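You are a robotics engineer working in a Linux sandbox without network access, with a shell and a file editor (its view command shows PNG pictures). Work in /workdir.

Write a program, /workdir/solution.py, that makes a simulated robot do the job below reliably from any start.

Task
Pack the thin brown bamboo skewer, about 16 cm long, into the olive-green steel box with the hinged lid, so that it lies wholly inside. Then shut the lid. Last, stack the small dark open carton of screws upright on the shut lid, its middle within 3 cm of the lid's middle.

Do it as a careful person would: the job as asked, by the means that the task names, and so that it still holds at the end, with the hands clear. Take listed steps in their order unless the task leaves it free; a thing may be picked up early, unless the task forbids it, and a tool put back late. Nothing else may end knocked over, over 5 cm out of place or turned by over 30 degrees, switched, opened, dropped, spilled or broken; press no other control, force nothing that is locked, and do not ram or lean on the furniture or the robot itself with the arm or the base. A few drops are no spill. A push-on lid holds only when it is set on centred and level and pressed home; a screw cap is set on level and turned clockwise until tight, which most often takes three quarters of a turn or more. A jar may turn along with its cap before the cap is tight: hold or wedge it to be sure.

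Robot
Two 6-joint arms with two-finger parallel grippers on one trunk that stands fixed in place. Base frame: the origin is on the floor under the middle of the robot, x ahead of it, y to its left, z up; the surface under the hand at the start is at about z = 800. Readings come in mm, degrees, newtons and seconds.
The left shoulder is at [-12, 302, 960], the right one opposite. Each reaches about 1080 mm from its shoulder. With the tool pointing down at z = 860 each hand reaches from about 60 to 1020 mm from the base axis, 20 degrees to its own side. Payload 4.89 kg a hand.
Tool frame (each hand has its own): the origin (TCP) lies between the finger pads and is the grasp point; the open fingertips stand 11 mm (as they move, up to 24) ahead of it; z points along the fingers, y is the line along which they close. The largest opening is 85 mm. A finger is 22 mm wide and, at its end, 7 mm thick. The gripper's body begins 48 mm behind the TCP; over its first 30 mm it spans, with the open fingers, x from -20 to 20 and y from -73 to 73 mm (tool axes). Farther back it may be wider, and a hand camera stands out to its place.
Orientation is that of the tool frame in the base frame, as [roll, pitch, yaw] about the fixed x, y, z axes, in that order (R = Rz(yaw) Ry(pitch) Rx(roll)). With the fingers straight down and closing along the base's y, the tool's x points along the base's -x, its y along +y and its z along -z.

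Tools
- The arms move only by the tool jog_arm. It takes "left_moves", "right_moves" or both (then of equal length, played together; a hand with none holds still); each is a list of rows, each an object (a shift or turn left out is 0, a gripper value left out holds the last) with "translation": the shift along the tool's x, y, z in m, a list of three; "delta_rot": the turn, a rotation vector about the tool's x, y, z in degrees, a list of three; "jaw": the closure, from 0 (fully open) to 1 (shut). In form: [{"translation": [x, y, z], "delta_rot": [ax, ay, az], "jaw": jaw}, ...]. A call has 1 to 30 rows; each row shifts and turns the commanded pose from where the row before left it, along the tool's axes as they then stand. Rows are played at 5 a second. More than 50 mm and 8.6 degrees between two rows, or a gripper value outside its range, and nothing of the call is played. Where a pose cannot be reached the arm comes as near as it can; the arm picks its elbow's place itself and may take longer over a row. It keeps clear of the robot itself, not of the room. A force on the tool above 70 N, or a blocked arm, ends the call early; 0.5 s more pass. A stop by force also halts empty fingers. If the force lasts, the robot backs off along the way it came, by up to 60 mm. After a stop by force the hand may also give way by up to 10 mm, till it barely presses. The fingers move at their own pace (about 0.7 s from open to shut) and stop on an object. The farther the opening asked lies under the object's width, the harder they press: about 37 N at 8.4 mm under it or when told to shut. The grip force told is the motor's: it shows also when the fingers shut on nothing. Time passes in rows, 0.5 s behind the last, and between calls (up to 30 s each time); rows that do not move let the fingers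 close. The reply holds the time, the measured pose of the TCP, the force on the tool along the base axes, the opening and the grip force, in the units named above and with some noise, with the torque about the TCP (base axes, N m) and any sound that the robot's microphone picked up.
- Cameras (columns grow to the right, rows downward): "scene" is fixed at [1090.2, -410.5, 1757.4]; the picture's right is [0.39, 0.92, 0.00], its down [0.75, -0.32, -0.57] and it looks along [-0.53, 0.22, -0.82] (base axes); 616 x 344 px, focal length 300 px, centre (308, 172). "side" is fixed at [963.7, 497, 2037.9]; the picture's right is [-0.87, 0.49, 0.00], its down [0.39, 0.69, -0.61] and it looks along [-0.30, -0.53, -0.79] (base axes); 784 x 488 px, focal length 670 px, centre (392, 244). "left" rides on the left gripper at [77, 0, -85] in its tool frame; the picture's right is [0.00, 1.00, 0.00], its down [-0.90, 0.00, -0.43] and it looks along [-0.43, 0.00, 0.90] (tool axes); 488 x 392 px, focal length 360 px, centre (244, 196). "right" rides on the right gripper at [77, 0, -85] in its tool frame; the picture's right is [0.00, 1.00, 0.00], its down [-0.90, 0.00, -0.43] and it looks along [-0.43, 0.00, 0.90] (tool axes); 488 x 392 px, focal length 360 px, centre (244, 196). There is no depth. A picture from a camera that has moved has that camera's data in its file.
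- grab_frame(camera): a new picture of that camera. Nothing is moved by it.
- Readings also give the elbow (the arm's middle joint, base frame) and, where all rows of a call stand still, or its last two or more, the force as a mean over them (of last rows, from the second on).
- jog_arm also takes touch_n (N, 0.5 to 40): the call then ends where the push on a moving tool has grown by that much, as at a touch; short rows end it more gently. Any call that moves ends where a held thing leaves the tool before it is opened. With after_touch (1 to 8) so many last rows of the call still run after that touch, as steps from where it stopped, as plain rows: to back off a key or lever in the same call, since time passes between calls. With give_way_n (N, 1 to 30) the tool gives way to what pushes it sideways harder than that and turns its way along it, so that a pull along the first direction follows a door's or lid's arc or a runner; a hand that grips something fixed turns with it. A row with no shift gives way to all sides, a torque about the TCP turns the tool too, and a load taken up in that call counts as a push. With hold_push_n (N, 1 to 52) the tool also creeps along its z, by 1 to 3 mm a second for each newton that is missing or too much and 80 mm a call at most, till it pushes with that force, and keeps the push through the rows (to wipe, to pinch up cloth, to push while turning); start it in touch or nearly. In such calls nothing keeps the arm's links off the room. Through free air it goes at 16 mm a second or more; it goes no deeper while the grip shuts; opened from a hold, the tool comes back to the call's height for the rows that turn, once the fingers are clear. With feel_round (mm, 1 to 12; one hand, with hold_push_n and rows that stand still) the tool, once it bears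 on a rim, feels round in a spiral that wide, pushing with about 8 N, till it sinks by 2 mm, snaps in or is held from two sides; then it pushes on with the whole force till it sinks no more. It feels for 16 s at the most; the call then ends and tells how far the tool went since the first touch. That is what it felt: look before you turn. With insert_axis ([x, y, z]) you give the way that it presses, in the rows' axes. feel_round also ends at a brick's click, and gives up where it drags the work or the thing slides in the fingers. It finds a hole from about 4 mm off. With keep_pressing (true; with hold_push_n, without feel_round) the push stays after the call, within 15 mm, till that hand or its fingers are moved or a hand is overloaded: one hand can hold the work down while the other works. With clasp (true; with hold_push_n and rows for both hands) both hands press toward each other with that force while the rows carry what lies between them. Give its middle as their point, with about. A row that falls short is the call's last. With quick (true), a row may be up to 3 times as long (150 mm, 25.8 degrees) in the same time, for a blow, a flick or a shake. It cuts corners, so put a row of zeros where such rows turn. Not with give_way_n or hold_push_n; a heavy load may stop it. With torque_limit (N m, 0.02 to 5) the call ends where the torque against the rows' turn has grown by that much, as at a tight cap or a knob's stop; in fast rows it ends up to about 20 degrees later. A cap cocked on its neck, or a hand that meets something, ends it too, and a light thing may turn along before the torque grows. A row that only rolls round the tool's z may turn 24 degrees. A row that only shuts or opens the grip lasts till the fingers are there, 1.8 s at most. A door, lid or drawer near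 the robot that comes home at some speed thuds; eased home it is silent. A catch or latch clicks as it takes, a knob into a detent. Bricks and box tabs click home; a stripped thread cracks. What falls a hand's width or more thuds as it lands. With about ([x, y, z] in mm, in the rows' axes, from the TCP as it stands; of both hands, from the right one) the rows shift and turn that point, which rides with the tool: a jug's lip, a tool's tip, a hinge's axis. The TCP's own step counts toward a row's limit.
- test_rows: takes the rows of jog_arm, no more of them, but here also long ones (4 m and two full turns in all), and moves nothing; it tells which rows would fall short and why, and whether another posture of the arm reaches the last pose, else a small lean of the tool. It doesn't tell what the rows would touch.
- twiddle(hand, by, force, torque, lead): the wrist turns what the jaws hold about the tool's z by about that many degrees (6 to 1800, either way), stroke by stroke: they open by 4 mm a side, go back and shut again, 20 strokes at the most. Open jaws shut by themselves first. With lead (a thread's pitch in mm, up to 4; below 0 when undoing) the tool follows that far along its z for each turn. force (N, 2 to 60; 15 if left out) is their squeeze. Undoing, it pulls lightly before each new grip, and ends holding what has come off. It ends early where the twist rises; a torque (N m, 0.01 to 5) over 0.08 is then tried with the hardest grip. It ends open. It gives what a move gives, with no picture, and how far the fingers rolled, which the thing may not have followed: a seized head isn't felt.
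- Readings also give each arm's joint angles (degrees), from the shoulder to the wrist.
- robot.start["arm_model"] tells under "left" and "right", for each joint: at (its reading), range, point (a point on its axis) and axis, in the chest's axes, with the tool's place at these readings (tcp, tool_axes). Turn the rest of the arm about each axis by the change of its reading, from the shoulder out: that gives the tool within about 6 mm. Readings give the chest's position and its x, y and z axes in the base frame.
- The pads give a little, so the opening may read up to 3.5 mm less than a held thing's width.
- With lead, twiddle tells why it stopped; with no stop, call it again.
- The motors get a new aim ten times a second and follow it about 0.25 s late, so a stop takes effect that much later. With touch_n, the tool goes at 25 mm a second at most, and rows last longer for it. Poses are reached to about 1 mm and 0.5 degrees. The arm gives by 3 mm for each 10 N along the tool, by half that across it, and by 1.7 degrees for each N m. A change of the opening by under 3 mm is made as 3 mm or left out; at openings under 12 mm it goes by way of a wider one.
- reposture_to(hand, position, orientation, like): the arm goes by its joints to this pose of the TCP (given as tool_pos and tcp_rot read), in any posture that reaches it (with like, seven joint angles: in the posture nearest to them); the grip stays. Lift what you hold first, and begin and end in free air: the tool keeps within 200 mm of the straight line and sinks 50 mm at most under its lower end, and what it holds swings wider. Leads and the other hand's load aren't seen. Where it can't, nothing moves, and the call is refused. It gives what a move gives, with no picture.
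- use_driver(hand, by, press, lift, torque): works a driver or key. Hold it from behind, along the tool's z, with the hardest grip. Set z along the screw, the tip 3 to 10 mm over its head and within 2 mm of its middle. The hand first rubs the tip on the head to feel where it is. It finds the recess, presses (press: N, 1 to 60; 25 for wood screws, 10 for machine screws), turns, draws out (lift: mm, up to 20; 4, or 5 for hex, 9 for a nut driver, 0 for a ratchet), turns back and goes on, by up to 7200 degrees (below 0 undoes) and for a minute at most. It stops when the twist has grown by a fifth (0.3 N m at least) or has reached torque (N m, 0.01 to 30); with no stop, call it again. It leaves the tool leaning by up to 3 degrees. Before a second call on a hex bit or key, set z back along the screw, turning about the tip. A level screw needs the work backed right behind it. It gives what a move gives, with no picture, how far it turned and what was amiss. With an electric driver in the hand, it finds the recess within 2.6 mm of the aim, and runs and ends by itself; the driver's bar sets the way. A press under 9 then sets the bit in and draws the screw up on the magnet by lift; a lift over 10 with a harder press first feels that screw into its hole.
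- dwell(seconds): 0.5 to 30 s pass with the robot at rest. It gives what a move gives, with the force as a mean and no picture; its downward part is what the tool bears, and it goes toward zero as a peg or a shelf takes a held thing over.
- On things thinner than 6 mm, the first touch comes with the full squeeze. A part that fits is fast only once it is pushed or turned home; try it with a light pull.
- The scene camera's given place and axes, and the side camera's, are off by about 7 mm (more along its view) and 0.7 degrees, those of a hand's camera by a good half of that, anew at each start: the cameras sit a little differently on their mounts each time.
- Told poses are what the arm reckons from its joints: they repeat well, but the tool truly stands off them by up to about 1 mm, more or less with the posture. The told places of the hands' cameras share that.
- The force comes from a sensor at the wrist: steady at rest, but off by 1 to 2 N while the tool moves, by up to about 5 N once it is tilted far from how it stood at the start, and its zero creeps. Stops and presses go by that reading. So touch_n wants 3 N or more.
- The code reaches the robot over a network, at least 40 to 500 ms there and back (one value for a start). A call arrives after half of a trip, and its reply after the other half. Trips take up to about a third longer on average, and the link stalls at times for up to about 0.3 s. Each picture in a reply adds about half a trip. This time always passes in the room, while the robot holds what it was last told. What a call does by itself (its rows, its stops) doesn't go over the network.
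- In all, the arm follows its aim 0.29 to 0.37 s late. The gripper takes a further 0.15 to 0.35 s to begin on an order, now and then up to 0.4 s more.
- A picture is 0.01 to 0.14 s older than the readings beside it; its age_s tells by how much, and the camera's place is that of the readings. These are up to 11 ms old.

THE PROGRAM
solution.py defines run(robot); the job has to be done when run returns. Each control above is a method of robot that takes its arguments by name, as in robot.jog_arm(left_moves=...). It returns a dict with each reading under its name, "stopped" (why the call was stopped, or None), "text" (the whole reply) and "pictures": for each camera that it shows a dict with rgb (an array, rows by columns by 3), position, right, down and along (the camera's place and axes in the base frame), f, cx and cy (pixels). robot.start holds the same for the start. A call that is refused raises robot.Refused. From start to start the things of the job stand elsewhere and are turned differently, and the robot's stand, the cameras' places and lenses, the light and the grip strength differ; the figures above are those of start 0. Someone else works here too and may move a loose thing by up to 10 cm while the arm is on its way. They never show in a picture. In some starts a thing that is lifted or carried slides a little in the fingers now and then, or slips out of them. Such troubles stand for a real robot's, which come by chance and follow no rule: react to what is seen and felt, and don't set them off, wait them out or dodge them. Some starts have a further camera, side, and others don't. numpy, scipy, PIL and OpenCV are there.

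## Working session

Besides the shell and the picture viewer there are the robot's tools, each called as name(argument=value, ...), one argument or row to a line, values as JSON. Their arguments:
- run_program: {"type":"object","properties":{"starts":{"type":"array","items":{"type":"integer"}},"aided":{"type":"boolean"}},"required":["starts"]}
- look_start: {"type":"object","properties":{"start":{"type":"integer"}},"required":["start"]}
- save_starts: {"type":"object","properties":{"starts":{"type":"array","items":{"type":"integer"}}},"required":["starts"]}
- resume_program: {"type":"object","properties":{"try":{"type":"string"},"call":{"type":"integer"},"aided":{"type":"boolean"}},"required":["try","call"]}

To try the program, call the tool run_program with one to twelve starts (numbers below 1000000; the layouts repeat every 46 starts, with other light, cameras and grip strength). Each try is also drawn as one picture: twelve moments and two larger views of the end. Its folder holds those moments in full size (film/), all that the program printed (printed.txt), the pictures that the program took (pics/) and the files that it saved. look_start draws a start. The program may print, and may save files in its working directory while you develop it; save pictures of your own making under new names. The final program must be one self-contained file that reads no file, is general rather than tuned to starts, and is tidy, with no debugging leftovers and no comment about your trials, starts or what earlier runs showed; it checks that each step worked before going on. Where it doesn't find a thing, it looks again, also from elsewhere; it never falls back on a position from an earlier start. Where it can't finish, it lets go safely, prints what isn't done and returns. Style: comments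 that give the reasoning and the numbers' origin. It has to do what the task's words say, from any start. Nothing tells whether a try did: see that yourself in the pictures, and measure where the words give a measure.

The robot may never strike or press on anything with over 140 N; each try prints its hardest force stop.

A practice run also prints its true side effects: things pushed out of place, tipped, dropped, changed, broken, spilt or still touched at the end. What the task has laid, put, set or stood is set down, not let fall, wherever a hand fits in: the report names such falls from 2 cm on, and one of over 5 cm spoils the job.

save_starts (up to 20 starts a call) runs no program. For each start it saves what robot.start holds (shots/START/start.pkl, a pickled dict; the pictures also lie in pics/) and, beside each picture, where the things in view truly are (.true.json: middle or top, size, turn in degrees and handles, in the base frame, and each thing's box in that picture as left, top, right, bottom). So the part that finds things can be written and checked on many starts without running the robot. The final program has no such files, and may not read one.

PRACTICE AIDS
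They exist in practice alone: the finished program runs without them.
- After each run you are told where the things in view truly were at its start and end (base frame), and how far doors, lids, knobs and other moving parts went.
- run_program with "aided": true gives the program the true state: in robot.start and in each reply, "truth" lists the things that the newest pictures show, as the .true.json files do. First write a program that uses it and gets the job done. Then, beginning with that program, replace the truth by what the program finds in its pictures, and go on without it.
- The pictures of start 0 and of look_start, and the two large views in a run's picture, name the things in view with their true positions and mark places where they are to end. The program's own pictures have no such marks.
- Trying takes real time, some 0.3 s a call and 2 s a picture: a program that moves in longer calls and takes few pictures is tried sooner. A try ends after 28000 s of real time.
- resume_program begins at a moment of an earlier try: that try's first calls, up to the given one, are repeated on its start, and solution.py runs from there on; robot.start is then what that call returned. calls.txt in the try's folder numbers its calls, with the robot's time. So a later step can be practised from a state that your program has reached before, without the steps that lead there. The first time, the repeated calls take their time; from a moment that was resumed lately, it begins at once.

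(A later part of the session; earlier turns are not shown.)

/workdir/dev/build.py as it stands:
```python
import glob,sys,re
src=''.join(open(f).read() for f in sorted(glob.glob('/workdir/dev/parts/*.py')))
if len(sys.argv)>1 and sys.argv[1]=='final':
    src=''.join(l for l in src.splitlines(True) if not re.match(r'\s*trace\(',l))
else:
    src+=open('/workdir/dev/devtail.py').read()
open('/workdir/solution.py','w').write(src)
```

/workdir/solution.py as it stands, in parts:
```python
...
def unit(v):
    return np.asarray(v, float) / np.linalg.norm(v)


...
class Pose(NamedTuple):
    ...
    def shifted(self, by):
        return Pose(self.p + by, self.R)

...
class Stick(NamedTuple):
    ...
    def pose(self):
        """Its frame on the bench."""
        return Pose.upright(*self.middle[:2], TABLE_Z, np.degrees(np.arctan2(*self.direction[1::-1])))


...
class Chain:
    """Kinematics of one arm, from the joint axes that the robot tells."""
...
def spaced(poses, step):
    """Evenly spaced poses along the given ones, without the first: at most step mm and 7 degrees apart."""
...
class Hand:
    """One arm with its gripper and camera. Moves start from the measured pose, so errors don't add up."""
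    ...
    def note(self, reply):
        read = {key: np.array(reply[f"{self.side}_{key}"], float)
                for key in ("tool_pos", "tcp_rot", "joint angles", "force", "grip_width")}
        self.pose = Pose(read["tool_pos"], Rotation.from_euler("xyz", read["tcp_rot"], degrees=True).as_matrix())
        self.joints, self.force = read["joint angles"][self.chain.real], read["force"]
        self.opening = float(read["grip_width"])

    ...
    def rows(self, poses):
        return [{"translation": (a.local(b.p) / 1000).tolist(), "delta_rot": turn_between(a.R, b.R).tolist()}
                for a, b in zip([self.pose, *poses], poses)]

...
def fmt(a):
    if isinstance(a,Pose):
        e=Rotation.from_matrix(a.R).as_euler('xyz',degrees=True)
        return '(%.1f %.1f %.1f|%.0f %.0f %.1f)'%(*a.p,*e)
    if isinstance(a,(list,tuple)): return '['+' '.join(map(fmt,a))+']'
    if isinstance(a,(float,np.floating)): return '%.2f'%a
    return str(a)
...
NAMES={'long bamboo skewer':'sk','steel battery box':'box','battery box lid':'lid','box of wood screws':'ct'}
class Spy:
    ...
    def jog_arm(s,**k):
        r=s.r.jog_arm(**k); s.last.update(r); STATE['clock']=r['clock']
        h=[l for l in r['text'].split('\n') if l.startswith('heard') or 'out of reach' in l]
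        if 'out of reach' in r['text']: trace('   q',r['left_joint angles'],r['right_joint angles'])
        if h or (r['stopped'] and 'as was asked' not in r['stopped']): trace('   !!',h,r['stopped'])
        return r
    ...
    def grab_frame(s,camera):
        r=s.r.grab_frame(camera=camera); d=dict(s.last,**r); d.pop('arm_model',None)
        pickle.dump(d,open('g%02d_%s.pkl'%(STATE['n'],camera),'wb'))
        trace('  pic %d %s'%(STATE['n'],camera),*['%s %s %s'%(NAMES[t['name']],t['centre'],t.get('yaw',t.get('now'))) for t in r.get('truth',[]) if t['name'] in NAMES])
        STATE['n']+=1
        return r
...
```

```bash
cd /workdir; ls runs | tail -16; for s in 3 18 13; do echo "=== $s"; cat runs/054_start$s/printed.txt | head -40; grep -v -E "^\S*\s*(box|refit|sticks)" runs/054_start$s/log.txt | head -70; done
```

```text
050_start56422
051_start56234
052_start56234
053_start56234
054_start1
054_start11
054_start13
054_start15
054_start16
054_start18
054_start21
054_start24
054_start3
054_start5
054_start6
054_start8
=== 3
Setback: injected drop.
Setback: something is in the way of sliding the skewer.
Done: the skewer is packed, the lid shut and the carton stacked on it.
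4.5   pic 0 left sk [946.0, -34.0, 802.0] -51.0 box [550.0, 212.0, 842.0] 6.0 lid [542.0, 295.0, 949.0] 105.0 ct [494.0, -94.0, 826.0] -90.0
9.3   pic 1 left sk [946.0, -34.0, 802.0] -51.0 box [550.0, 212.0, 842.0] 6.0 lid [542.0, 295.0, 949.0] 105.0 ct [494.0, -94.0, 826.0] -90.0
12.6   pic 2 left sk [946.0, -34.0, 802.0] -51.0 box [550.0, 212.0, 842.0] 6.0 lid [542.0, 295.0, 949.0] 105.0 ct [494.0, -94.0, 826.0] -90.0
12.6 relay (640.0 -40.0 800.0|0 0 0.0)
12.6 take left (910.4 8.3 826.4|180 -18 -50.5) (-60.5 0.0 26.4|180 -18 0.0)
23.4   pic 3 left sk [946.0, -34.0, 802.0] -51.0 box [550.0, 212.0, 842.0] 6.0 lid [542.0, 295.0, 949.0] 105.0 ct [494.0, -94.0, 826.0] -90.0
23.4 last [[(940.4 -25.9 800.0|0 0 -50.4) 129.00 [True False]]]
37.8 width 4.00
62.7 touch (581.2 -40.7 826.7|180 -18 -0.2) (579.5 -40.0 826.4|180 -18 0.0)
72.1   pic 4 left sk [640.0, -41.0, 802.0] 0.0 box [550.0, 212.0, 842.0] 6.0 lid [542.0, 295.0, 949.0] 105.0 ct [494.0, -94.0, 826.0] -90.0
72.1 take left (578.1 -40.2 824.8|180 0 179.7) (66.0 0.0 24.8|180 0 0.0)
83.6   pic 5 left sk [640.0, -41.0, 802.0] 0.0 box [550.0, 212.0, 842.0] 6.0 lid [542.0, 295.0, 949.0] 105.0 ct [494.0, -94.0, 826.0] -90.0
83.6 last [[(634.2 -41.2 800.0|0 0 -0.3) 137.00 [True False]]]
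94.3 width 4.00
107.2 INJECT drop [ -16. -110.    0.]
108.6    !! [heard: thud] None
113.7   pic 6 left sk [547.0, 110.0, 802.0] 178.0 box [550.0, 212.0, 842.0] 6.0 lid [542.0, 295.0, 949.0] 105.0 ct [494.0, -94.0, 826.0] -90.0
118.4   pic 7 left sk [547.0, 110.0, 802.0] 178.0 box [550.0, 212.0, 842.0] 6.0 lid [542.0, 295.0, 949.0] 105.0 ct [494.0, -94.0, 826.0] -90.0
122.4   pic 8 left sk [547.0, 110.0, 802.0] 178.0 box [550.0, 212.0, 842.0] 6.0 lid [542.0, 295.0, 949.0] 105.0 ct [494.0, -94.0, 826.0] -90.0
135.1   pic 9 left sk [547.0, 110.0, 802.0] 178.0 box [550.0, 212.0, 842.0] 6.0 lid [542.0, 295.0, 949.0] 105.0 ct [494.0, -94.0, 826.0] -90.0
135.1 slide left (498.6 111.6 828.6|180 0 88.2) (573.6 109.2 828.6|180 0 88.2)
150.6 pressed (498.7 110.7 828.0|180 0 88.2) (498.6 111.6 828.6|180 0 88.2) [-1.4  0.4  2.9]
155.2 dragged (572.6 109.3 828.1|180 0 88.2) [-3.   0.2  3. ]
162.6   pic 10 left sk [567.0, 110.0, 802.0] 178.0 box [550.0, 212.0, 842.0] 6.0 lid [542.0, 295.0, 949.0] 105.0 ct [494.0, -94.0, 826.0] -90.0
166.6   pic 11 left sk [567.0, 110.0, 802.0] 178.0 box [550.0, 212.0, 842.0] 6.0 lid [542.0, 295.0, 949.0] 105.0 ct [494.0, -94.0, 826.0] -90.0
179.3   pic 12 left sk [567.0, 110.0, 802.0] 178.0 box [550.0, 212.0, 842.0] 6.0 lid [542.0, 295.0, 949.0] 105.0 ct [494.0, -94.0, 826.0] -90.0
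179.3 slide left (518.8 111.0 828.6|180 0 88.1) (573.8 109.2 828.6|180 0 88.1)
196.6 pressed (518.5 110.8 828.2|180 -0 87.9) (518.8 111.0 828.6|180 0 88.1) [-1.4  0.1  4.8]
210.1   pic 13 left sk [580.0, 109.0, 802.0] 178.0 box [550.0, 212.0, 842.0] 6.0 lid [542.0, 295.0, 949.0] 105.0 ct [494.0, -94.0, 826.0] -90.0
216.8   pic 14 left sk [580.0, 109.0, 802.0] 178.0 box [550.0, 212.0, 842.0] 6.0 lid [542.0, 295.0, 949.0] 105.0 ct [494.0, -94.0, 826.0] -90.0
222.6   pic 15 left sk [580.0, 109.0, 802.0] 178.0 box [550.0, 212.0, 842.0] 6.0 lid [542.0, 295.0, 949.0] 105.0 ct [494.0, -94.0, 826.0] -90.0
233.7   pic 16 left sk [580.0, 109.0, 802.0] 178.0 box [550.0, 212.0, 842.0] 6.0 lid [542.0, 295.0, 949.0] 105.0 ct [494.0, -94.0, 826.0] -90.0
233.7 slide left (531.5 110.8 828.6|180 0 88.2) (586.5 109.1 828.6|180 0 88.2)
252.3 pressed (532.4 110.8 824.2|-180 0 88.3) (531.5 110.8 828.6|180 0 88.2) [-1.4  0.2  4.5]
256.0 dragged (586.5 108.7 824.1|-180 0 88.3) [-5.   0.5  6.3]
267.6   pic 17 left sk [521.0, 83.0, 802.0] 178.0 box [550.0, 212.0, 842.0] 6.0 lid [542.0, 295.0, 949.0] 105.0 ct [494.0, -94.0, 826.0] -90.0
273.8   pic 18 left sk [521.0, 83.0, 802.0] 178.0 box [550.0, 212.0, 842.0] 6.0 lid [542.0, 295.0, 949.0] 105.0 ct [494.0, -94.0, 826.0] -90.0
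273.8 take left (583.2 81.1 824.8|180 0 -1.8) (66.0 0.0 24.8|180 0 0.0)
284.5   pic 19 left sk [521.0, 83.0, 802.0] 178.0 box [550.0, 212.0, 842.0] 6.0 lid [542.0, 295.0, 949.0] 105.0 ct [494.0, -94.0, 826.0] -90.0
284.5 last [[(525.9 82.9 800.0|0 0 -1.9) 140.00 [False True]]]
294.7 width 4.00
300.5   pic 20 left sk [583.0, 214.0, 1042.0] -175.0 box [550.0, 212.0, 842.0] 6.0 lid [542.0, 295.0, 949.0] 105.0 ct [494.0, -94.0, 826.0] -90.0
311.1 touch (616.3 219.0 829.8|-180 -0 6.7) (616.2 218.9 828.8|180 0 6.6)
325.2   pic 21 left sk [552.0, 211.0, 806.0] -173.0 box [550.0, 212.0, 842.0] 6.0 lid [542.0, 294.0, 949.0] 105.0 ct [494.0, -94.0, 826.0] -90.0
326.9   pic 22 left sk [552.0, 211.0, 806.0] -173.0 box [550.0, 212.0, 842.0] 6.0 lid [542.0, 294.0, 949.0] 105.0 ct [494.0, -94.0, 826.0] -90.0
326.9 swing left [-1 30 0 0]
330.5   pic 23 left sk [552.0, 211.0, 806.0] -173.0 box [550.0, 212.0, 842.0] 6.0 lid [542.0, 294.0, 949.0] 105.0 ct [494.0, -94.0, 826.0] -90.0
330.5    test every row is in reach
336.5 width 8.00 [-1.6 -1.6 -0.8]
350.6 swung (554.8 170.4 929.0|179 0 -174.2) (553.5 171.0 932.5|-180 0 -174.3) [-1.2  0.1  0.6]
355.7   pic 24 left sk [552.0, 210.0, 806.0] -173.0 box [550.0, 211.0, 842.0] 6.0 lid [551.0, 208.0, 890.0] -0.0 ct [494.0, -94.0, 826.0] -90.0
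360.4   pic 25 left sk [552.0, 210.0, 806.0] -173.0 box [550.0, 211.0, 842.0] 6.0 lid [551.0, 208.0, 890.0] -0.0 ct [494.0, -94.0, 826.0] -90.0
360.4 carton [[(493.3 -95.2 800.0|0 0 -89.9) 0.94] [(447.0 -93.3 891.0|0 0 0.5) 0.00]]
360.4 take left (493.3 -95.2 830.0|180 0 -89.9) (0.0 0.0 30.0|180 0 0.0)
366.1   pic 26 left sk [552.0, 210.0, 806.0] -173.0 box [550.0, 211.0, 842.0] 6.0 lid [551.0, 208.0, 890.0] -0.0 ct [494.0, -94.0, 826.0] -90.0
366.1 last (493.4 -95.0 800.0|0 0 -89.5) 1.00
375.1 width 72.00
388.8   pic 27 left sk [552.0, 210.0, 806.0] -173.0 box [550.0, 211.0, 842.0] 6.0 lid [551.0, 208.0, 890.0] -0.0 ct [582.0, 231.0, 1016.0] 6.0
400.2 touch (550.8 228.1 920.7|-180 0 6.1) (550.6 228.3 921.0|180 0 6.0)
406.5   pic 28 left sk [552.0, 210.0, 806.0] -173.0 box [550.0, 211.0, 842.0] 6.0 lid [551.0, 208.0, 890.0] -0.0 ct [550.0, 228.0, 917.0] 6.0
406.5 carton [[(571.9 232.3 800.0|0 0 -84.5) 0.00] [(551.4 228.3 891.0|0 0 5.7) 0.95]]
413.1 cpu 23.54
=== 18
Setback: injected drop.
Setback: something is in the way of sliding the skewer.
Done: the skewer is packed, the lid shut and the carton stacked on it.
7.1   pic 0 left sk [846.0, -84.0, 802.0] -51.0 box [423.0, 328.0, 842.0] -134.0 lid [482.0, 270.0, 949.0] 105.0 ct [503.0, -346.0, 826.0] -90.0
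12.5   pic 1 left sk [846.0, -84.0, 802.0] -51.0 box [423.0, 328.0, 842.0] -134.0 lid [482.0, 270.0, 949.0] 105.0 ct [503.0, -346.0, 826.0] -90.0
12.5 take left (806.3 -36.0 824.8|180 0 129.4) (66.0 0.0 24.8|180 0 0.0)
20.0   pic 2 left sk [846.0, -84.0, 802.0] -51.0 box [423.0, 328.0, 842.0] -134.0 lid [482.0, 270.0, 949.0] 105.0 ct [503.0, -346.0, 826.0] -90.0
20.0 last [[(845.2 -82.6 800.0|0 0 -50.6) 142.00 [True False]]]
29.3 width 4.00
40.5 INJECT drop [-42. -96.   0.]
41.7    !! [heard: thud] None
46.9   pic 3 left sk [384.0, 417.0, 802.0] 38.0 box [423.0, 328.0, 842.0] -134.0 lid [482.0, 270.0, 949.0] 105.0 ct [503.0, -346.0, 826.0] -90.0
57.7   pic 4 left sk [384.0, 417.0, 802.0] 38.0 box [423.0, 328.0, 842.0] -134.0 lid [482.0, 270.0, 949.0] 105.0 ct [503.0, -346.0, 826.0] -90.0
61.4   pic 5 left sk [384.0, 417.0, 802.0] 38.0 box [423.0, 328.0, 842.0] -134.0 lid [482.0, 270.0, 949.0] 105.0 ct [503.0, -346.0, 826.0] -90.0
69.2   pic 6 left sk [384.0, 417.0, 802.0] 38.0 box [423.0, 328.0, 842.0] -134.0 lid [482.0, 270.0, 949.0] 105.0 ct [503.0, -346.0, 826.0] -90.0
69.2 slide left (352.0 397.3 828.4|180 -4 -52.0) (395.3 431.2 828.4|180 -4 -52.0)
83.0 pressed (353.6 395.8 827.9|180 -4 -51.9) (352.0 397.3 828.4|180 -4 -52.0) [-0.6 -0.3  3.8]
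92.6   pic 7 left sk [386.0, 418.0, 802.0] 38.0 box [444.0, 262.0, 842.0] -127.0 lid [510.0, 211.0, 949.0] 105.0 ct [503.0, -346.0, 826.0] -90.0
99.4   pic 8 left sk [386.0, 418.0, 802.0] 38.0 box [444.0, 262.0, 842.0] -127.0 lid [510.0, 211.0, 949.0] 105.0 ct [503.0, -346.0, 826.0] -90.0
106.0   pic 9 left sk [386.0, 418.0, 802.0] 38.0 box [444.0, 262.0, 842.0] -127.0 lid [510.0, 211.0, 949.0] 105.0 ct [503.0, -346.0, 826.0] -90.0
106.0 take left (337.8 380.9 824.8|-180 0 -142.0) (66.0 0.0 24.8|180 0 0.0)
113.0   pic 10 left sk [386.0, 418.0, 802.0] 38.0 box [444.0, 262.0, 842.0] -127.0 lid [510.0, 211.0, 949.0] 105.0 ct [503.0, -346.0, 826.0] -90.0
113.0 last [[(385.5 418.2 800.0|0 0 38.0) 146.00 [True False]]]
122.4 width 4.00
128.2   pic 11 left sk [423.0, 235.0, 1041.0] 52.0 box [444.0, 262.0, 842.0] -127.0 lid [510.0, 211.0, 949.0] 105.0 ct [503.0, -346.0, 826.0] -90.0
137.4 touch (406.1 212.3 829.3|-180 0 -127.6) (405.4 211.6 828.8|-180 0 -127.9)
150.0   pic 12 left sk [444.0, 262.0, 806.0] 52.0 box [443.0, 262.0, 842.0] -127.0 lid [509.0, 211.0, 949.0] 105.0 ct [503.0, -346.0, 826.0] -90.0
151.4   pic 13 left sk [444.0, 262.0, 806.0] 52.0 box [443.0, 262.0, 842.0] -127.0 lid [509.0, 211.0, 949.0] 105.0 ct [503.0, -346.0, 826.0] -90.0
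151.4 swing left [1 30 0 0]
158.3   pic 14 left sk [444.0, 262.0, 806.0] 52.0 box [443.0, 262.0, 842.0] -127.0 lid [509.0, 211.0, 949.0] 105.0 ct [503.0, -346.0, 826.0] -90.0
158.3    test every row is in reach
163.4 width 7.90 [-0.5  0.9  1.8]
176.4 swung (409.9 286.5 930.4|-179 -0 -127.3) (410.6 286.1 932.5|180 0 -127.5) [ 0.1 -0.4  0.9]
181.7   pic 15 left sk [443.0, 263.0, 806.0] 53.0 box [442.0, 263.0, 842.0] -127.0 lid [441.0, 264.0, 890.0] -0.0 ct [503.0, -346.0, 826.0] -90.0
190.3   pic 16 right sk [443.0, 263.0, 806.0] 53.0 box [442.0, 263.0, 842.0] -127.0 lid [441.0, 264.0, 890.0] -0.0 ct [503.0, -346.0, 826.0] -90.0
190.3 carton [[(788.7 -623.6 800.0|0 0 -2.4) 0.00] [(738.2 -542.5 891.0|0 0 -90.7) 0.00]]
194.0   pic 17 right sk [443.0, 263.0, 806.0] 53.0 box [442.0, 263.0, 842.0] -127.0 lid [441.0, 264.0, 890.0] -0.0 ct [503.0, -346.0, 826.0] -90.0
194.0 carton [[(501.6 -345.0 800.0|0 0 -89.7) 0.95] [(474.8 -342.2 891.0|0 0 -90.1) 0.00]]
194.0 take right (501.6 -345.0 830.0|180 0 -89.7) (0.0 0.0 30.0|180 0 0.0)
200.2   pic 18 right sk [443.0, 263.0, 806.0] 53.0 box [442.0, 263.0, 842.0] -127.0 lid [441.0, 264.0, 890.0] -0.0 ct [503.0, -346.0, 826.0] -90.0
200.2 last (502.7 -346.9 800.0|0 0 -89.3) 0.99
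208.2 width 71.90
215.9   pic 19 right sk [443.0, 263.0, 806.0] 53.0 box [442.0, 263.0, 842.0] -127.0 lid [441.0, 264.0, 890.0] -0.0 ct [435.0, 225.0, 1020.0] -127.0
224.4 touch (455.9 251.5 920.5|180 -0 -126.9) (455.6 252.1 921.0|-180 0 -127.0)
231.9   pic 20 right sk [443.0, 263.0, 806.0] 53.0 box [442.0, 263.0, 842.0] -127.0 lid [441.0, 264.0, 890.0] -0.0 ct [457.0, 253.0, 917.0] -127.0
231.9 carton [[(471.3 226.5 800.0|0 0 53.0) 0.00] [(455.8 254.8 891.0|0 0 52.9) 0.00]]
238.3   pic 21 right sk [443.0, 263.0, 806.0] 53.0 box [442.0, 263.0, 842.0] -127.0 lid [441.0, 264.0, 890.0] -0.0 ct [457.0, 253.0, 917.0] -127.0
238.3 carton [[(789.2 -622.1 800.0|0 0 0.3) 0.00] [(758.6 -533.4 891.0|0 0 -5.3) 0.00]]
241.1   pic 22 right sk [443.0, 263.0, 806.0] 53.0 box [442.0, 263.0, 842.0] -127.0 lid [441.0, 264.0, 890.0] -0.0 ct [457.0, 253.0, 917.0] -127.0
241.1 carton [[(521.2 -500.2 800.0|0 0 -48.0) 0.00] [(504.0 -445.9 891.0|0 0 -63.4) 0.00]]
247.9   pic 23 left sk [443.0, 263.0, 806.0] 53.0 box [442.0, 263.0, 842.0] -127.0 lid [441.0, 264.0, 890.0] -0.0 ct [457.0, 253.0, 917.0] -127.0
247.9 carton [[(364.3 233.2 800.0|0 0 53.2) 0.00] [(234.3 153.2 891.0|0 0 0.3) 0.00]]
252.0   pic 24 left sk [443.0, 263.0, 806.0] 53.0 box [442.0, 263.0, 842.0] -127.0 lid [441.0, 264.0, 890.0] -0.0 ct [457.0, 253.0, 917.0] -127.0
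252.0 carton [[(687.3 490.5 800.0|0 0 84.9) 0.00] [(641.4 521.4 891.0|0 0 -89.9) 0.00]]
257.1   pic 25 left sk [443.0, 263.0, 806.0] 53.0 box [442.0, 263.0, 842.0] -127.0 lid [441.0, 264.0, 890.0] -0.0 ct [457.0, 253.0, 917.0] -127.0
260.0   pic 26 left sk [443.0, 263.0, 806.0] 53.0 box [442.0, 263.0, 842.0] -127.0 lid [441.0, 264.0, 890.0] -0.0 ct [457.0, 253.0, 917.0] -127.0
260.0 carton [[(209.0 -126.6 800.0|0 0 -89.9) 0.00] [(259.8 -162.7 891.0|0 0 -0.7) 0.00]]
261.7   pic 27 left sk [443.0, 263.0, 806.0] 53.0 box [442.0, 263.0, 842.0] -127.0 lid [441.0, 264.0, 890.0] -0.0 ct [457.0, 253.0, 917.0] -127.0
261.7 carton [[(210.3 -63.3 800.0|0 0 89.5) 0.00] [(262.9 -95.1 891.0|0 0 -0.1) 0.00]]
269.1   pic 28 right sk [443.0, 263.0, 806.0] 53.0 box [442.0, 263.0, 842.0] -127.0 lid [441.0, 264.0, 890.0] -0.0 ct [457.0, 253.0, 917.0] -127.0
274.4   pic 29 left sk [443.0, 263.0, 806.0] 53.0 box [442.0, 263.0, 842.0] -127.0 lid [441.0, 264.0, 890.0] -0.0 ct [457.0, 253.0, 917.0] -127.0
276.5   pic 30 left sk [443.0, 263.0, 806.0] 53.0 box [442.0, 263.0, 842.0] -127.0 lid [441.0, 264.0, 890.0] -0.0 ct [457.0, 253.0, 917.0] -127.0
276.5 carton [[(506.5 293.5 800.0|0 0 -37.4) 0.00] [(455.5 252.8 891.0|0 0 52.9) 0.97]]
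280.0 cpu 20.38
=== 13
Setback: injected drop.
Setback: the fingers didn't reach the bench.
Setback: the skewer is no longer where it was seen.
Done: the skewer is packed, the lid shut and the carton stacked on it.
6.6   pic 0 left sk [896.0, -84.0, 802.0] -51.0 box [507.0, 412.0, 842.0] -90.0 lid [590.0, 413.0, 949.0] 105.0 ct [596.0, -146.0, 826.0] -90.0
12.3   pic 1 left sk [896.0, -84.0, 802.0] -51.0 box [507.0, 412.0, 842.0] -90.0 lid [590.0, 413.0, 949.0] 105.0 ct [596.0, -146.0, 826.0] -90.0
12.3 take left (863.1 -43.1 825.9|180 -9 -50.7) (-56.7 0.0 25.9|180 -9 0.0)
22.6   pic 2 left sk [896.0, -84.0, 802.0] -51.0 box [507.0, 412.0, 842.0] -90.0 lid [590.0, 413.0, 949.0] 105.0 ct [596.0, -146.0, 826.0] -90.0
22.6 last [[(884.2 -69.3 800.0|0 0 -50.6) 106.00 [True False]]]
32.4 width 4.00
44.3 INJECT drop [ 13. 118.   0.]
45.6    !! [heard: thud] None
50.5   pic 3 left sk [666.0, 423.0, 802.0] -27.0 box [507.0, 412.0, 842.0] -90.0 lid [590.0, 413.0, 949.0] 105.0 ct [596.0, -146.0, 826.0] -90.0
60.9   pic 4 left sk [666.0, 423.0, 802.0] -27.0 box [507.0, 412.0, 842.0] -90.0 lid [590.0, 413.0, 949.0] 105.0 ct [596.0, -146.0, 826.0] -90.0
70.0   pic 5 left sk [666.0, 423.0, 802.0] -27.0 box [507.0, 412.0, 842.0] -90.0 lid [590.0, 413.0, 949.0] 105.0 ct [596.0, -146.0, 826.0] -90.0
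80.5   pic 6 left sk [666.0, 423.0, 802.0] -27.0 box [507.0, 412.0, 842.0] -90.0 lid [590.0, 413.0, 949.0] 105.0 ct [596.0, -146.0, 826.0] -90.0
80.5 relay (600.0 0.0 800.0|0 0 0.0)
80.5 take left (728.8 391.0 824.8|180 0 -27.4) (66.0 0.0 24.8|180 0 0.0)
95.9   pic 7 left sk [666.0, 423.0, 802.0] -27.0 box [507.0, 412.0, 842.0] -90.0 lid [590.0, 413.0, 949.0] 105.0 ct [596.0, -146.0, 826.0] -90.0
95.9 last [[(672.2 420.3 800.0|0 0 -27.4) 142.00 [False True]]]
133.8   pic 8 left sk [666.0, 423.0, 802.0] -27.0 box [508.0, 411.0, 842.0] -89.0 lid [590.0, 413.0, 949.0] 103.9 ct [596.0, -146.0, 826.0] -90.0
140.2   pic 9 left sk [666.0, 423.0, 802.0] -27.0 box [508.0, 411.0, 842.0] -89.0 lid [590.0, 413.0, 949.0] 103.9 ct [596.0, -146.0, 826.0] -90.0
148.4   pic 10 left sk [666.0, 423.0, 802.0] -27.0 box [508.0, 411.0, 842.0] -89.0 lid [590.0, 413.0, 949.0] 103.9 ct [596.0, -146.0, 826.0] -90.0
148.4 relay (600.0 0.0 800.0|0 0 0.0)
148.4 take left (729.1 391.1 824.8|180 0 -27.4) (66.0 0.0 24.8|180 0 0.0)
157.7   pic 11 left sk [666.0, 423.0, 802.0] -27.0 box [508.0, 411.0, 842.0] -89.0 lid [590.0, 413.0, 949.0] 103.9 ct [596.0, -146.0, 826.0] -90.0
157.7 last [[(672.7 419.7 800.0|0 0 -27.4) 139.00 [False True]]]
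182.0 width 4.00
205.0 touch (666.5 1.0 824.3|-180 -0 0.1) (666.0 0.0 824.8|180 0 0.0)
218.3   pic 12 left sk [593.0, 1.0, 802.0] 0.0 box [511.0, 409.0, 842.0] -86.0 lid [591.0, 414.0, 950.0] 102.0 ct [596.0, -146.0, 826.0] -90.0
218.3 take left (531.6 1.0 824.8|-180 0 -180.0) (66.0 0.0 24.8|180 0 0.0)
225.2   pic 13 left sk [585.0, -82.0, 802.0] 0.0 box [511.0, 409.0, 842.0] -86.0 lid [591.0, 414.0, 950.0] 102.0 ct [596.0, -146.0, 826.0] -90.0
225.2 last []
231.5   pic 14 left sk [585.0, -83.0, 802.0] 0.0 box [511.0, 409.0, 842.0] -86.0 lid [591.0, 414.0, 950.0] 102.0 ct [596.0, -146.0, 826.0] -90.0
236.7   pic 15 left sk [585.0, -83.0, 802.0] 0.0 box [511.0, 409.0, 842.0] -86.0 lid [591.0, 414.0, 950.0] 102.0 ct [596.0, -146.0, 826.0] -90.0
236.7 take left (523.9 -81.7 824.8|180 0 179.5) (66.0 0.0 24.8|180 0 0.0)
246.4   pic 16 left sk [585.0, -83.0, 802.0] 0.0 box [511.0, 409.0, 842.0] -86.0 lid [591.0, 414.0, 950.0] 102.0 ct [596.0, -146.0, 826.0] -90.0
246.4 last [[(585.1 -82.6 800.0|0 0 -0.4) 148.00 [True False]]]
255.8 width 4.00
263.7   pic 17 left sk [515.0, 379.0, 1042.0] 93.0 box [511.0, 409.0, 842.0] -86.0 lid [591.0, 414.0, 950.0] 102.0 ct [596.0, -146.0, 826.0] -90.0
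275.8 touch (516.6 343.3 829.5|-180 0 -86.3) (516.2 344.1 828.8|180 0 -86.0)
286.3   pic 18 left sk [513.0, 407.0, 806.0] 94.0 box [512.0, 409.0, 842.0] -86.0 lid [595.0, 415.0, 949.0] 105.0 ct [596.0, -146.0, 826.0] -90.0
287.8   pic 19 left sk [513.0, 407.0, 806.0] 94.0 box [512.0, 409.0, 842.0] -86.0 lid [595.0, 415.0, 949.0] 105.0 ct [596.0, -146.0, 826.0] -90.0
287.8 swing left [1 30 0 0]
291.9   pic 20 left sk [513.0, 407.0, 806.0] 94.0 box [512.0, 409.0, 842.0] -86.0 lid [595.0, 415.0, 949.0] 105.0 ct [596.0, -146.0, 826.0] -90.0
291.9    test every row is in reach
297.5 width 7.90 [-1.2 -0.3  0.9]
311.2 swung (471.2 406.1 930.4|-179 0 -85.8) (471.6 406.2 932.5|180 0 -86.3) [1.2 0.7 1.1]
316.1   pic 21 left sk [513.0, 408.0, 806.0] 94.0 box [511.0, 410.0, 842.0] -86.0 lid [509.0, 410.0, 890.0] -0.0 ct [596.0, -146.0, 826.0] -90.0
322.9   pic 22 left sk [513.0, 408.0, 806.0] 94.0 box [511.0, 410.0, 842.0] -86.0 lid [509.0, 410.0, 890.0] -0.0 ct [596.0, -146.0, 826.0] -90.0
322.9 carton [[(594.8 -146.6 800.0|0 0 -90.1) 1.00] [(570.2 -165.6 891.0|0 0 0.2) 0.00]]
322.9 take left (594.8 -146.6 830.0|-180 0 -90.1) (0.0 0.0 30.0|180 0 0.0)
326.9   pic 23 left sk [513.0, 408.0, 806.0] 94.0 box [511.0, 410.0, 842.0] -86.0 lid [509.0, 410.0, 890.0] -0.0 ct [596.0, -146.0, 826.0] -90.0
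326.9 last (595.1 -146.8 800.0|0 0 -89.6) 0.99
334.9 width 71.90
342.5   pic 24 left sk [513.0, 408.0, 806.0] 94.0 box [511.0, 410.0, 842.0] -86.0 lid [509.0, 410.0, 890.0] -0.0 ct [531.0, 378.0, 1015.0] -86.0
352.8 touch (529.6 409.5 921.1|180 0 -85.8) (528.6 410.7 921.0|180 0 -85.8)
358.7   pic 25 left sk [513.0, 408.0, 806.0] 94.0 box [511.0, 410.0, 842.0] -86.0 lid [509.0, 410.0, 890.0] -0.0 ct [529.0, 411.0, 917.0] -86.0
358.7 carton [[(538.7 412.6 800.0|0 0 -85.1) 0.00] [(528.2 409.7 891.0|0 0 -86.1) 0.82]]
361.6 cpu 16.83
```

```bash
cd /workdir; cat dev/devtail.py; for s in 6 8 16; do echo "=== $s"; cat runs/054_start$s/printed.txt | head -30; done; ls runs/054_start3
```

```text
# ---- development only
import pickle, time
LOG=[]; STATE={'n':0}
def fmt(a):
    if isinstance(a,Pose):
        e=Rotation.from_matrix(a.R).as_euler('xyz',degrees=True)
        return '(%.1f %.1f %.1f|%.0f %.0f %.1f)'%(*a.p,*e)
    if isinstance(a,(list,tuple)): return '['+' '.join(map(fmt,a))+']'
    if isinstance(a,(float,np.floating)): return '%.2f'%a
    return str(a)
def trace(*a): LOG.append('%s %s'%(STATE.get('clock'),' '.join(map(fmt,a))))
NAMES={'long bamboo skewer':'sk','steel battery box':'box','battery box lid':'lid','box of wood screws':'ct'}
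class Spy:
    def __init__(s,robot): s.r=robot; s.start=robot.start; s.Refused=robot.Refused; s.last=dict(robot.start)
    def jog_arm(s,**k):
        r=s.r.jog_arm(**k); s.last.update(r); STATE['clock']=r['clock']
        h=[l for l in r['text'].split('\n') if l.startswith('heard') or 'out of reach' in l]
        if 'out of reach' in r['text']: trace('   q',r['left_joint angles'],r['right_joint angles'])
        if h or (r['stopped'] and 'as was asked' not in r['stopped']): trace('   !!',h,r['stopped'])
        return r
    def test_rows(s,**k):
        r=s.r.test_rows(**k); trace('   test',r['text']); return r
    def grab_frame(s,camera):
        r=s.r.grab_frame(camera=camera); d=dict(s.last,**r); d.pop('arm_model',None)
        pickle.dump(d,open('g%02d_%s.pkl'%(STATE['n'],camera),'wb'))
        trace('  pic %d %s'%(STATE['n'],camera),*['%s %s %s'%(NAMES[t['name']],t['centre'],t.get('yaw',t.get('now'))) for t in r.get('truth',[]) if t['name'] in NAMES])
        STATE['n']+=1
        return r
_run=run
def run(robot):
    t=time.process_time()
    try: _run(Spy(robot))
    finally:
        trace('cpu',time.process_time()-t)
        open('log.txt','w').write('\n'.join(LOG)+'\n')
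_leave=Job.leave
def leave(s):
    h,p=s.tried[0]; s.look_at(np.r_[p.p[:2]+[20,-25],800],330); _leave(s)
Job.leave=leave
_run2=run
def run(robot):
    P=robot.start.setdefault('pictures',{})
    if len(P)<3:
        for side in ('left','right'):
            if robot.start[side+'_grip_width']<80: robot.start.update(robot.jog_arm(**{side+'_moves':[{'jaw':0}]}))
        P={}
        for c in ('left','right','scene'): P.update(robot.grab_frame(camera=c)['pictures'])
        robot.start['pictures']=P
    _run2(robot)
=== 6
Setback: injected drop.
Done: the skewer is packed, the lid shut and the carton stacked on it.
=== 8
Setback: injected drop.
Done: the skewer is packed, the lid shut and the carton stacked on it.
=== 16
Setback: injected drop.
Done: the skewer is packed, the lid shut and the carton stacked on it.
calls.txt
film
film.png
g00_left.pkl
g01_left.pkl
g02_left.pkl
g03_left.pkl
g04_left.pkl
g05_left.pkl
g06_left.pkl
g07_left.pkl
g08_left.pkl
g09_left.pkl
g10_left.pkl
g11_left.pkl
g12_left.pkl
g13_left.pkl
g14_left.pkl
g15_left.pkl
g16_left.pkl
g17_left.pkl
g18_left.pkl
g19_left.pkl
g20_left.pkl
g21_left.pkl
g22_left.pkl
g23_left.pkl
g24_left.pkl
g25_left.pkl
g26_left.pkl
g27_left.pkl
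g28_left.pkl
log.txt
pics
printed.txt
solution.py
```

```bash
cd /workdir; awk '{print substr($0,1,260)}' runs/054_start3/calls.txt | sed -n 48,75p; echo; awk '{print substr($0,1,260)}' runs/054_start18/calls.txt | sed -n 20,45p
```

```text
48 122.4 s jog_arm
49 122.6 s grab_frame
50 132.5 s jog_arm
51 135.1 s jog_arm
52 135.3 s grab_frame
53 139.3 s jog_arm
54 146.1 s jog_arm
55 147.7 s jog_arm
56 149.6 s jog_arm
57 150.6 s jog_arm
58 155.2 s jog_arm
59 159.0 s jog_arm
60 162.6 s jog_arm
61 162.8 s grab_frame
62 166.6 s jog_arm
63 166.8 s grab_frame
64 176.7 s jog_arm
65 179.3 s jog_arm
66 179.5 s grab_frame
67 183.2 s jog_arm
68 190.0 s jog_arm
69 191.6 s jog_arm
70 193.5 s jog_arm
71 194.5 s jog_arm
72 195.6 s jog_arm
73 196.6 s jog_arm
74 199.2 s jog_arm
75 202.2 s jog_arm

20 43.0 s jog_arm
21 46.9 s jog_arm
22 47.0 s grab_frame
23 55.2 s jog_arm
24 57.7 s jog_arm
25 57.7 s grab_frame
26 61.4 s jog_arm
27 61.5 s grab_frame
28 69.2 s jog_arm
29 69.2 s grab_frame
30 72.1 s jog_arm
31 78.8 s jog_arm
32 80.3 s jog_arm
33 82.1 s jog_arm
34 83.0 s jog_arm
35 84.2 s jog_arm
36 87.2 s jog_arm
37 92.6 s jog_arm
38 92.6 s grab_frame
39 99.4 s jog_arm
40 99.4 s grab_frame
41 106.0 s jog_arm
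42 106.1 s grab_frame
43 108.1 s jog_arm
44 113.0 s jog_arm
45 113.0 s grab_frame
```

```bash
cd /workdir/dev; python3 build.py; cat >> /workdir/solution.py <<'EOF'

def run(robot):
    h=Hand.__new__(Hand); h.robot=robot; h.side='left'; h.chain=Chain(robot.start,'left') if 'arm_model' in robot.start else None
    class C: real=[0,1,3,4,5,6]
    if h.chain is None: h.chain=C
    h.note(robot.start)
    print(robot.start['text'])
    d=np.array([1,-0.033,0]) if h.pose.p[0]>450 else unit([43.3,33.9,0])
    for k in range(6):
        r=robot.jog_arm(left_moves=h.rows(spaced([h.pose,h.pose.shifted(10*d)],4)),touch_n=20); h.note(r)
        print(k,fmt(h.pose),h.force,r['left_wrist_torque'],r['left_grip_width'],r['stopped'],[ (NAMES[t['name']],t['centre']) for t in r.get('truth',[]) if t['name'] in NAMES])
    r=robot.grab_frame(camera='left'); print([ (NAMES[t['name']],t['centre']) for t in r.get('truth',[]) if t['name'] in NAMES])
EOF
```

```text
(no output)
```

resume_program(
  try="054_start18",
  call=34,
  aided=true,
)

```text
start 18: the program ran to its end; ended at 91 s after 7 calls; force stops 0; side effects: skewer is still touched; picture: runs/055_start18/film.png
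truly, at the start (base frame, mm): long bamboo skewer middle [846.0, -84.0, 802.0], turned -51.0 degrees; steel battery box middle [423.0, 328.0, 842.0], turned -134.0 degrees; battery box lid middle [482.0, 270.0, 949.0], turned to 105.0 degrees (shut 0.0, open 105.0); box of wood screws middle [503.0, -346.0, 826.0], turned -90.0 degrees; beeper switch middle [629.0, 560.0, 840.0], slid to 0.0 (shut 0.0, open 10.0); throttle stick middle [664.0, 553.0, 849.0], turned to -26.0 degrees (shut -26.0, open 26.0); arming switch middle [629.0, 470.0, 840.0], slid to 0.0 (shut 0.0, open 10.0); pitch stick middle [673.0, 467.0, 851.0], turned to 0.0 degrees (shut -26.0, open 26.0); radio power switch middle [677.0, 515.0, 840.0], slid to 0.0 (shut 0.0, open 10.0); radio transmitter middle [669.0, 510.0, 818.0], turned -90.0 degrees
truly, at the end (base frame, mm): long bamboo skewer middle [399.0, 429.0, 802.0], turned 38.0 degrees; steel battery box middle [444.0, 262.0, 842.0], turned -127.0 degrees; battery box lid middle [510.0, 211.0, 949.0], turned to 105.0 degrees (shut 0.0, open 105.0); box of wood screws middle [503.0, -346.0, 826.0], turned -90.0 degrees; pitch stick middle [673.0, 467.0, 851.0], turned to 0.0 degrees (shut -26.0, open 26.0); radio transmitter middle [669.0, 510.0, 818.0], turned -90.0 degrees; throttle stick middle [664.0, 553.0, 849.0], turned to -26.0 degrees (shut -26.0, open 26.0); flight battery middle [635.0, 250.0, 814.0], turned -90.0 degrees; red lead of the blue battery middle [646.0, 175.0, 804.0]; black lead of the blue battery middle [656.0, 175.0, 803.0]; blue battery plug middle [635.0, 122.0, 804.0], turned 0.0 degrees; anticlockwise spare propeller middle [380.0, -510.0, 803.0], turned -96.0 degrees; clockwise spare propeller middle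 [440.0, -510.0, 803.0], turned -78.0 degrees; purple battery plug middle [540.0, -638.0, 804.0], turned 0.0 degrees
truly, parts that move: battery box lid turns from 0 (shut) to 105 (open) degrees: 105 at the start, 105 to 105 on the way, 105 at the end; beeper switch slides from 0 (shut) to 10 (open) mm: 0 at the start, 0 to 0 on the way, 0 at the end; throttle stick turns from -26 (shut) to 26 (open) degrees: -26 at the start, -26 to -26 on the way, -26 at the end; arming switch slides from 0 (shut) to 10 (open) mm: 0 at the start, 0 to 0 on the way, 0 at the end; pitch stick turns from -26 (shut) to 26 (open) degrees: 0 at the start, 0 to 0 on the way, 0 at the end; radio power switch slides from 0 (shut) to 10 (open) mm: 0 at the start, 0 to 0 on the way, 0 at the end; front left motor turns from 0 (shut) to 360 (open) degrees: -0 at the start, -0 to -0 on the way, -0 at the end; rear left motor turns from 0 (shut) to 360 (open) degrees: 0 at the start, 0 to 0 on the way, 0 at the end
clock: 83.0
left_tool_pos: [353.6, 395.5, 827.8]
left_tcp_rot: [-180.0, -4.3, -51.9]
left_force: [-0.6, -0.3, 3.8]
left_wrist_torque: [0.03, -0.01, 0.02]
left_grip_width: 0.0
left_grasp_force: 13.7
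left_joint angles: [-26.3, -12.9, 0.0, 154.4, 142.3, 85.8, 101.8]
left_elbow: [-22.1, 372.0, 1374.2]
right_tool_pos: [399.6, -620.0, 1229.7]
right_tcp_rot: [-179.8, -0.2, 149.2]
right_force: [0.5, 0.3, -0.2]
right_wrist_torque: [-0.04, 0.08, 0.0]
right_grip_width: 85.1
right_grasp_force: 0.0
right_joint angles: [-50.2, -14.6, 0.0, 89.8, 75.0, 90.2, -19.5]
right_elbow: [-2.9, -333.1, 1371.1]
left joints allow a turn about the tool's z of: [270.0, -70.0]
chest position: [-0.1, -0.1, 960.0]
chest axes: [[1.0, 0.0, 0.0], [0.0, 1.0, 0.0], [0.0, 0.0, 1.0]]
0 (361.9 402.1 827.6|180 -4 -51.9) [-1.1 -0.2  3.5] [0.04, -0.07, 0.01] 0.0 None [('sk', [386.0, 419.0, 802.0]), ('box', [444.0, 262.0, 842.0]), ('lid', [510.0, 211.0, 949.0]), ('ct', [503.0, -346.0, 826.0])]
1 (369.2 408.3 827.9|-180 -4 -51.9) [-1.5 -0.4  2.9] [0.03, -0.1, 0.0] 0.0 None [('sk', [390.0, 421.0, 802.0]), ('box', [444.0, 262.0, 842.0]), ('lid', [510.0, 211.0, 949.0]), ('ct', [503.0, -346.0, 826.0])]
2 (376.9 414.0 827.7|180 -4 -51.9) [-2.1 -0.9  3.2] [-0.05, -0.08, 0.0] 0.0 None [('sk', [392.0, 424.0, 802.0]), ('box', [444.0, 262.0, 842.0]), ('lid', [510.0, 211.0, 949.0]), ('ct', [503.0, -346.0, 826.0])]
3 (385.4 420.7 827.7|180 -4 -51.9) [-0.6  0.1  2.5] [-0.03, -0.06, -0.01] 0.0 None [('sk', [395.0, 426.0, 802.0]), ('box', [444.0, 262.0, 842.0]), ('lid', [510.0, 211.0, 949.0]), ('ct', [503.0, -346.0, 826.0])]
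4 (392.4 426.1 827.7|180 -4 -51.9) [-2.4 -2.   4.9] [0.0, -0.03, 0.0] 0.0 None [('sk', [397.0, 427.0, 802.0]), ('box', [444.0, 262.0, 842.0]), ('lid', [510.0, 211.0, 949.0]), ('ct', [503.0, -346.0, 826.0])]
5 (400.6 432.8 827.8|180 -4 -51.9) [-1.7 -0.6  3.4] [-0.02, -0.09, -0.01] 0.0 None [('sk', [399.0, 429.0, 802.0]), ('box', [444.0, 262.0, 842.0]), ('lid', [510.0, 211.0, 949.0]), ('ct', [503.0, -346.0, 826.0])]
[('sk', [399.0, 429.0, 802.0]), ('box', [444.0, 262.0, 842.0]), ('lid', [510.0, 211.0, 949.0]), ('ct', [503.0, -346.0, 826.0])]
```

resume_program(
  try="054_start3",
  call=73,
  aided=true,
)

```text
start 3: the program ran to its end; ended at 206 s after 7 calls; force stops 0; side effects: skewer is still touched; picture: runs/056_start3/film.png
truly, at the start (base frame, mm): long bamboo skewer middle [946.0, -34.0, 802.0], turned -51.0 degrees; steel battery box middle [550.0, 212.0, 842.0], turned 6.0 degrees; battery box lid middle [542.0, 295.0, 949.0], turned to 105.0 degrees (shut 0.0, open 105.0); box of wood screws middle [494.0, -94.0, 826.0], turned -90.0 degrees; anticlockwise spare propeller middle [480.0, -460.0, 803.0], turned -96.0 degrees; clockwise spare propeller middle [540.0, -460.0, 803.0], turned -78.0 degrees; flight battery middle [640.0, -460.0, 814.0], turned -90.0 degrees; purple battery plug middle [640.0, -589.0, 804.0], turned 0.0 degrees; red lead of the purple battery middle [651.0, -536.0, 804.0]
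truly, at the end (base frame, mm): long bamboo skewer middle [602.0, 108.0, 802.0], turned 178.0 degrees; steel battery box middle [550.0, 212.0, 842.0], turned 6.0 degrees; battery box lid middle [542.0, 295.0, 949.0], turned to 105.0 degrees (shut 0.0, open 105.0); box of wood screws middle [494.0, -94.0, 826.0], turned -90.0 degrees; blue battery plug middle [735.0, 171.0, 804.0], turned 0.0 degrees; red lead of the blue battery middle [746.0, 224.0, 804.0]; black lead of the blue battery middle [756.0, 225.0, 803.0]; flight battery middle [735.0, 300.0, 814.0], turned -90.0 degrees; front left propeller middle [909.0, 207.0, 835.0], turned -90.0 degrees; front left motor middle [909.0, 207.0, 827.0], turned to -0.0 degrees (shut 0.0, open 360.0); long aluminium tube middle [958.0, 20.0, 804.0], turned 146.0 degrees; flight camera middle [918.0, 307.0, 842.0], turned to 17.0 degrees (shut 0.0, open 50.0); printed propeller bag middle [943.0, -41.0, 800.0], its own corners [[997.0, -20.0, 800.0], [913.0, 8.0, 800.0], [889.0, -63.0, 800.0], [973.0, -91.0, 800.0]], 100% lying open
truly, parts that move: battery box lid turns from 0 (shut) to 105 (open) degrees: 105 at the start, 105 to 105 on the way, 105 at the end; front left motor turns from 0 (shut) to 360 (open) degrees: -0 at the start, -0 to -0 on the way, -0 at the end; rear left motor turns from 0 (shut) to 360 (open) degrees: 0 at the start, 0 to 0 on the way, 0 at the end; flight camera turns from 0 (shut) to 50 (open) degrees: 17 at the start, 17 to 17 on the way, 17 at the end; arming switch slides from 0 (shut) to 10 (open) mm: 0 at the start, 0 to 0 on the way, 0 at the end; pitch stick turns from -26 (shut) to 26 (open) degrees: 0 at the start, 0 to 0 on the way, 0 at the end; radio power switch slides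 from 0 (shut) to 10 (open) mm: 0 at the start, 0 to 0 on the way, 0 at the end
clock: 196.6
left_tool_pos: [518.6, 110.8, 828.1]
left_tcp_rot: [179.9, -0.1, 87.9]
left_force: [-1.4, 0.1, 4.8]
left_wrist_torque: [-0.05, -0.19, 0.03]
left_grip_width: 0.0
left_grasp_force: 33.8
left_joint angles: [20.0, 22.7, 0.0, 113.3, 136.1, 90.2, -72.0]
left_elbow: [212.0, 356.9, 1351.9]
right_tool_pos: [399.7, -620.3, 1229.9]
right_tcp_rot: [179.9, 0.0, 149.1]
right_force: [0.0, 0.4, 0.0]
right_wrist_torque: [-0.06, 0.0, 0.01]
right_grip_width: 85.2
right_grasp_force: 0.0
right_joint angles: [-50.4, -14.7, 0.0, 89.8, 75.0, 89.9, -19.4]
right_elbow: [-3.0, -332.9, 1371.0]
left joints allow a turn about the tool's z of: [100.0, -240.0]
chest position: [-0.0, 0.0, 960.0]
chest axes: [[1.0, 0.0, 0.0001], [0.0, 1.0, 0.0], [-0.0001, 0.0, 1.0]]
0 (527.2 111.6 828.3|-180 -0 87.9) [-4.1  0.6  6.6] [-0.06, 0.0, 0.0] 0.0 None [('sk', [573.0, 110.0, 802.0]), ('box', [550.0, 212.0, 842.0]), ('lid', [542.0, 295.0, 949.0]), ('ct', [494.0, -94.0, 826.0])]
1 (535.9 110.8 828.1|180 -0 88.0) [1.2 0.8 2.9] [-0.12, -0.13, 0.01] 0.0 stopped in row 3 (left hand): the force on the tool changed by as much as was asked; the commanded pose now lies on the row's line, as far along as the tool got [('sk', [577.0, 110.0, 802.0]), ('box', [550.0, 212.0, 842.0]), ('lid', [542.0, 295.0, 949.0]), ('ct', [494.0, -94.0, 826.0])]
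2 (544.0 110.4 828.1|-180 -0 87.9) [-4.8 -0.8  7.5] [0.05, -0.05, -0.01] 0.0 None [('sk', [582.0, 109.0, 802.0]), ('box', [550.0, 212.0, 842.0]), ('lid', [542.0, 295.0, 949.0]), ('ct', [494.0, -94.0, 826.0])]
3 (554.3 110.1 828.1|180 -0 87.9) [-4.5  0.   6.6] [-0.08, -0.06, 0.01] 0.0 None [('sk', [589.0, 109.0, 802.0]), ('box', [550.0, 212.0, 842.0]), ('lid', [542.0, 295.0, 949.0]), ('ct', [494.0, -94.0, 826.0])]
4 (564.2 110.0 828.0|180 -0 87.9) [-4.4  0.1  6.8] [0.06, -0.05, 0.01] 0.0 None [('sk', [596.0, 109.0, 802.0]), ('box', [550.0, 212.0, 842.0]), ('lid', [542.0, 295.0, 949.0]), ('ct', [494.0, -94.0, 826.0])]
5 (574.3 109.7 828.1|180 -0 87.9) [-4.1  1.7  6.3] [-0.18, -0.06, -0.02] 0.0 None [('sk', [602.0, 108.0, 802.0]), ('box', [550.0, 212.0, 842.0]), ('lid', [542.0, 295.0, 949.0]), ('ct', [494.0, -94.0, 826.0])]
[('sk', [602.0, 108.0, 802.0]), ('box', [550.0, 212.0, 842.0]), ('lid', [542.0, 295.0, 949.0]), ('ct', [494.0, -94.0, 826.0])]
```

```bash
cd /workdir; awk '$2>92 && $2<135' runs/054_start13/calls.txt; awk '$2>155 && $2<190' runs/054_start13/calls.txt
```

```text
34 95.9 s jog_arm
35 96.0 s grab_frame
36 96.9 s jog_arm
37 98.7 s jog_arm
38 101.0 s jog_arm
39 103.4 s jog_arm
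40 104.3 s jog_arm
41 105.2 s jog_arm
42 106.1 s jog_arm
43 107.0 s jog_arm
44 107.9 s jog_arm
45 109.0 s jog_arm
46 109.8 s jog_arm
47 110.8 s jog_arm
48 111.7 s jog_arm
49 112.5 s jog_arm
50 113.5 s jog_arm
51 114.6 s jog_arm
52 115.5 s jog_arm
53 116.4 s jog_arm
54 117.3 s jog_arm
55 118.2 s jog_arm
56 119.0 s jog_arm
57 120.2 s jog_arm
58 121.1 s jog_arm
59 122.0 s jog_arm
60 122.9 s jog_arm
61 123.8 s jog_arm
62 124.7 s jog_arm
63 127.8 s jog_arm
64 133.8 s jog_arm
65 133.9 s grab_frame
71 157.7 s jog_arm
72 157.8 s grab_frame
73 158.8 s jog_arm
74 160.5 s jog_arm
75 162.8 s jog_arm
76 165.5 s jog_arm
77 166.4 s jog_arm
78 167.3 s jog_arm
79 168.2 s jog_arm
80 169.1 s jog_arm
81 170.0 s jog_arm
82 171.4 s jog_arm
83 172.3 s jog_arm
84 173.2 s jog_arm
85 174.1 s jog_arm
86 175.0 s jog_arm
87 175.9 s jog_arm
88 177.1 s jog_arm
89 178.0 s jog_arm
90 178.9 s jog_arm
91 179.8 s jog_arm
92 180.7 s jog_arm
93 182.0 s jog_arm
94 183.3 s jog_arm
95 186.0 s jog_arm
```

```bash
cd /workdir/dev; python3 build.py; cat >> /workdir/solution.py <<'EOF'

def run(robot):
    print(robot.start['text'])
    for c in ('scene','side','right','left'):
        try: robot.grab_frame(camera=c)
        except Exception as e: print(c,e)
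EOF
```

```text
(no output)
```

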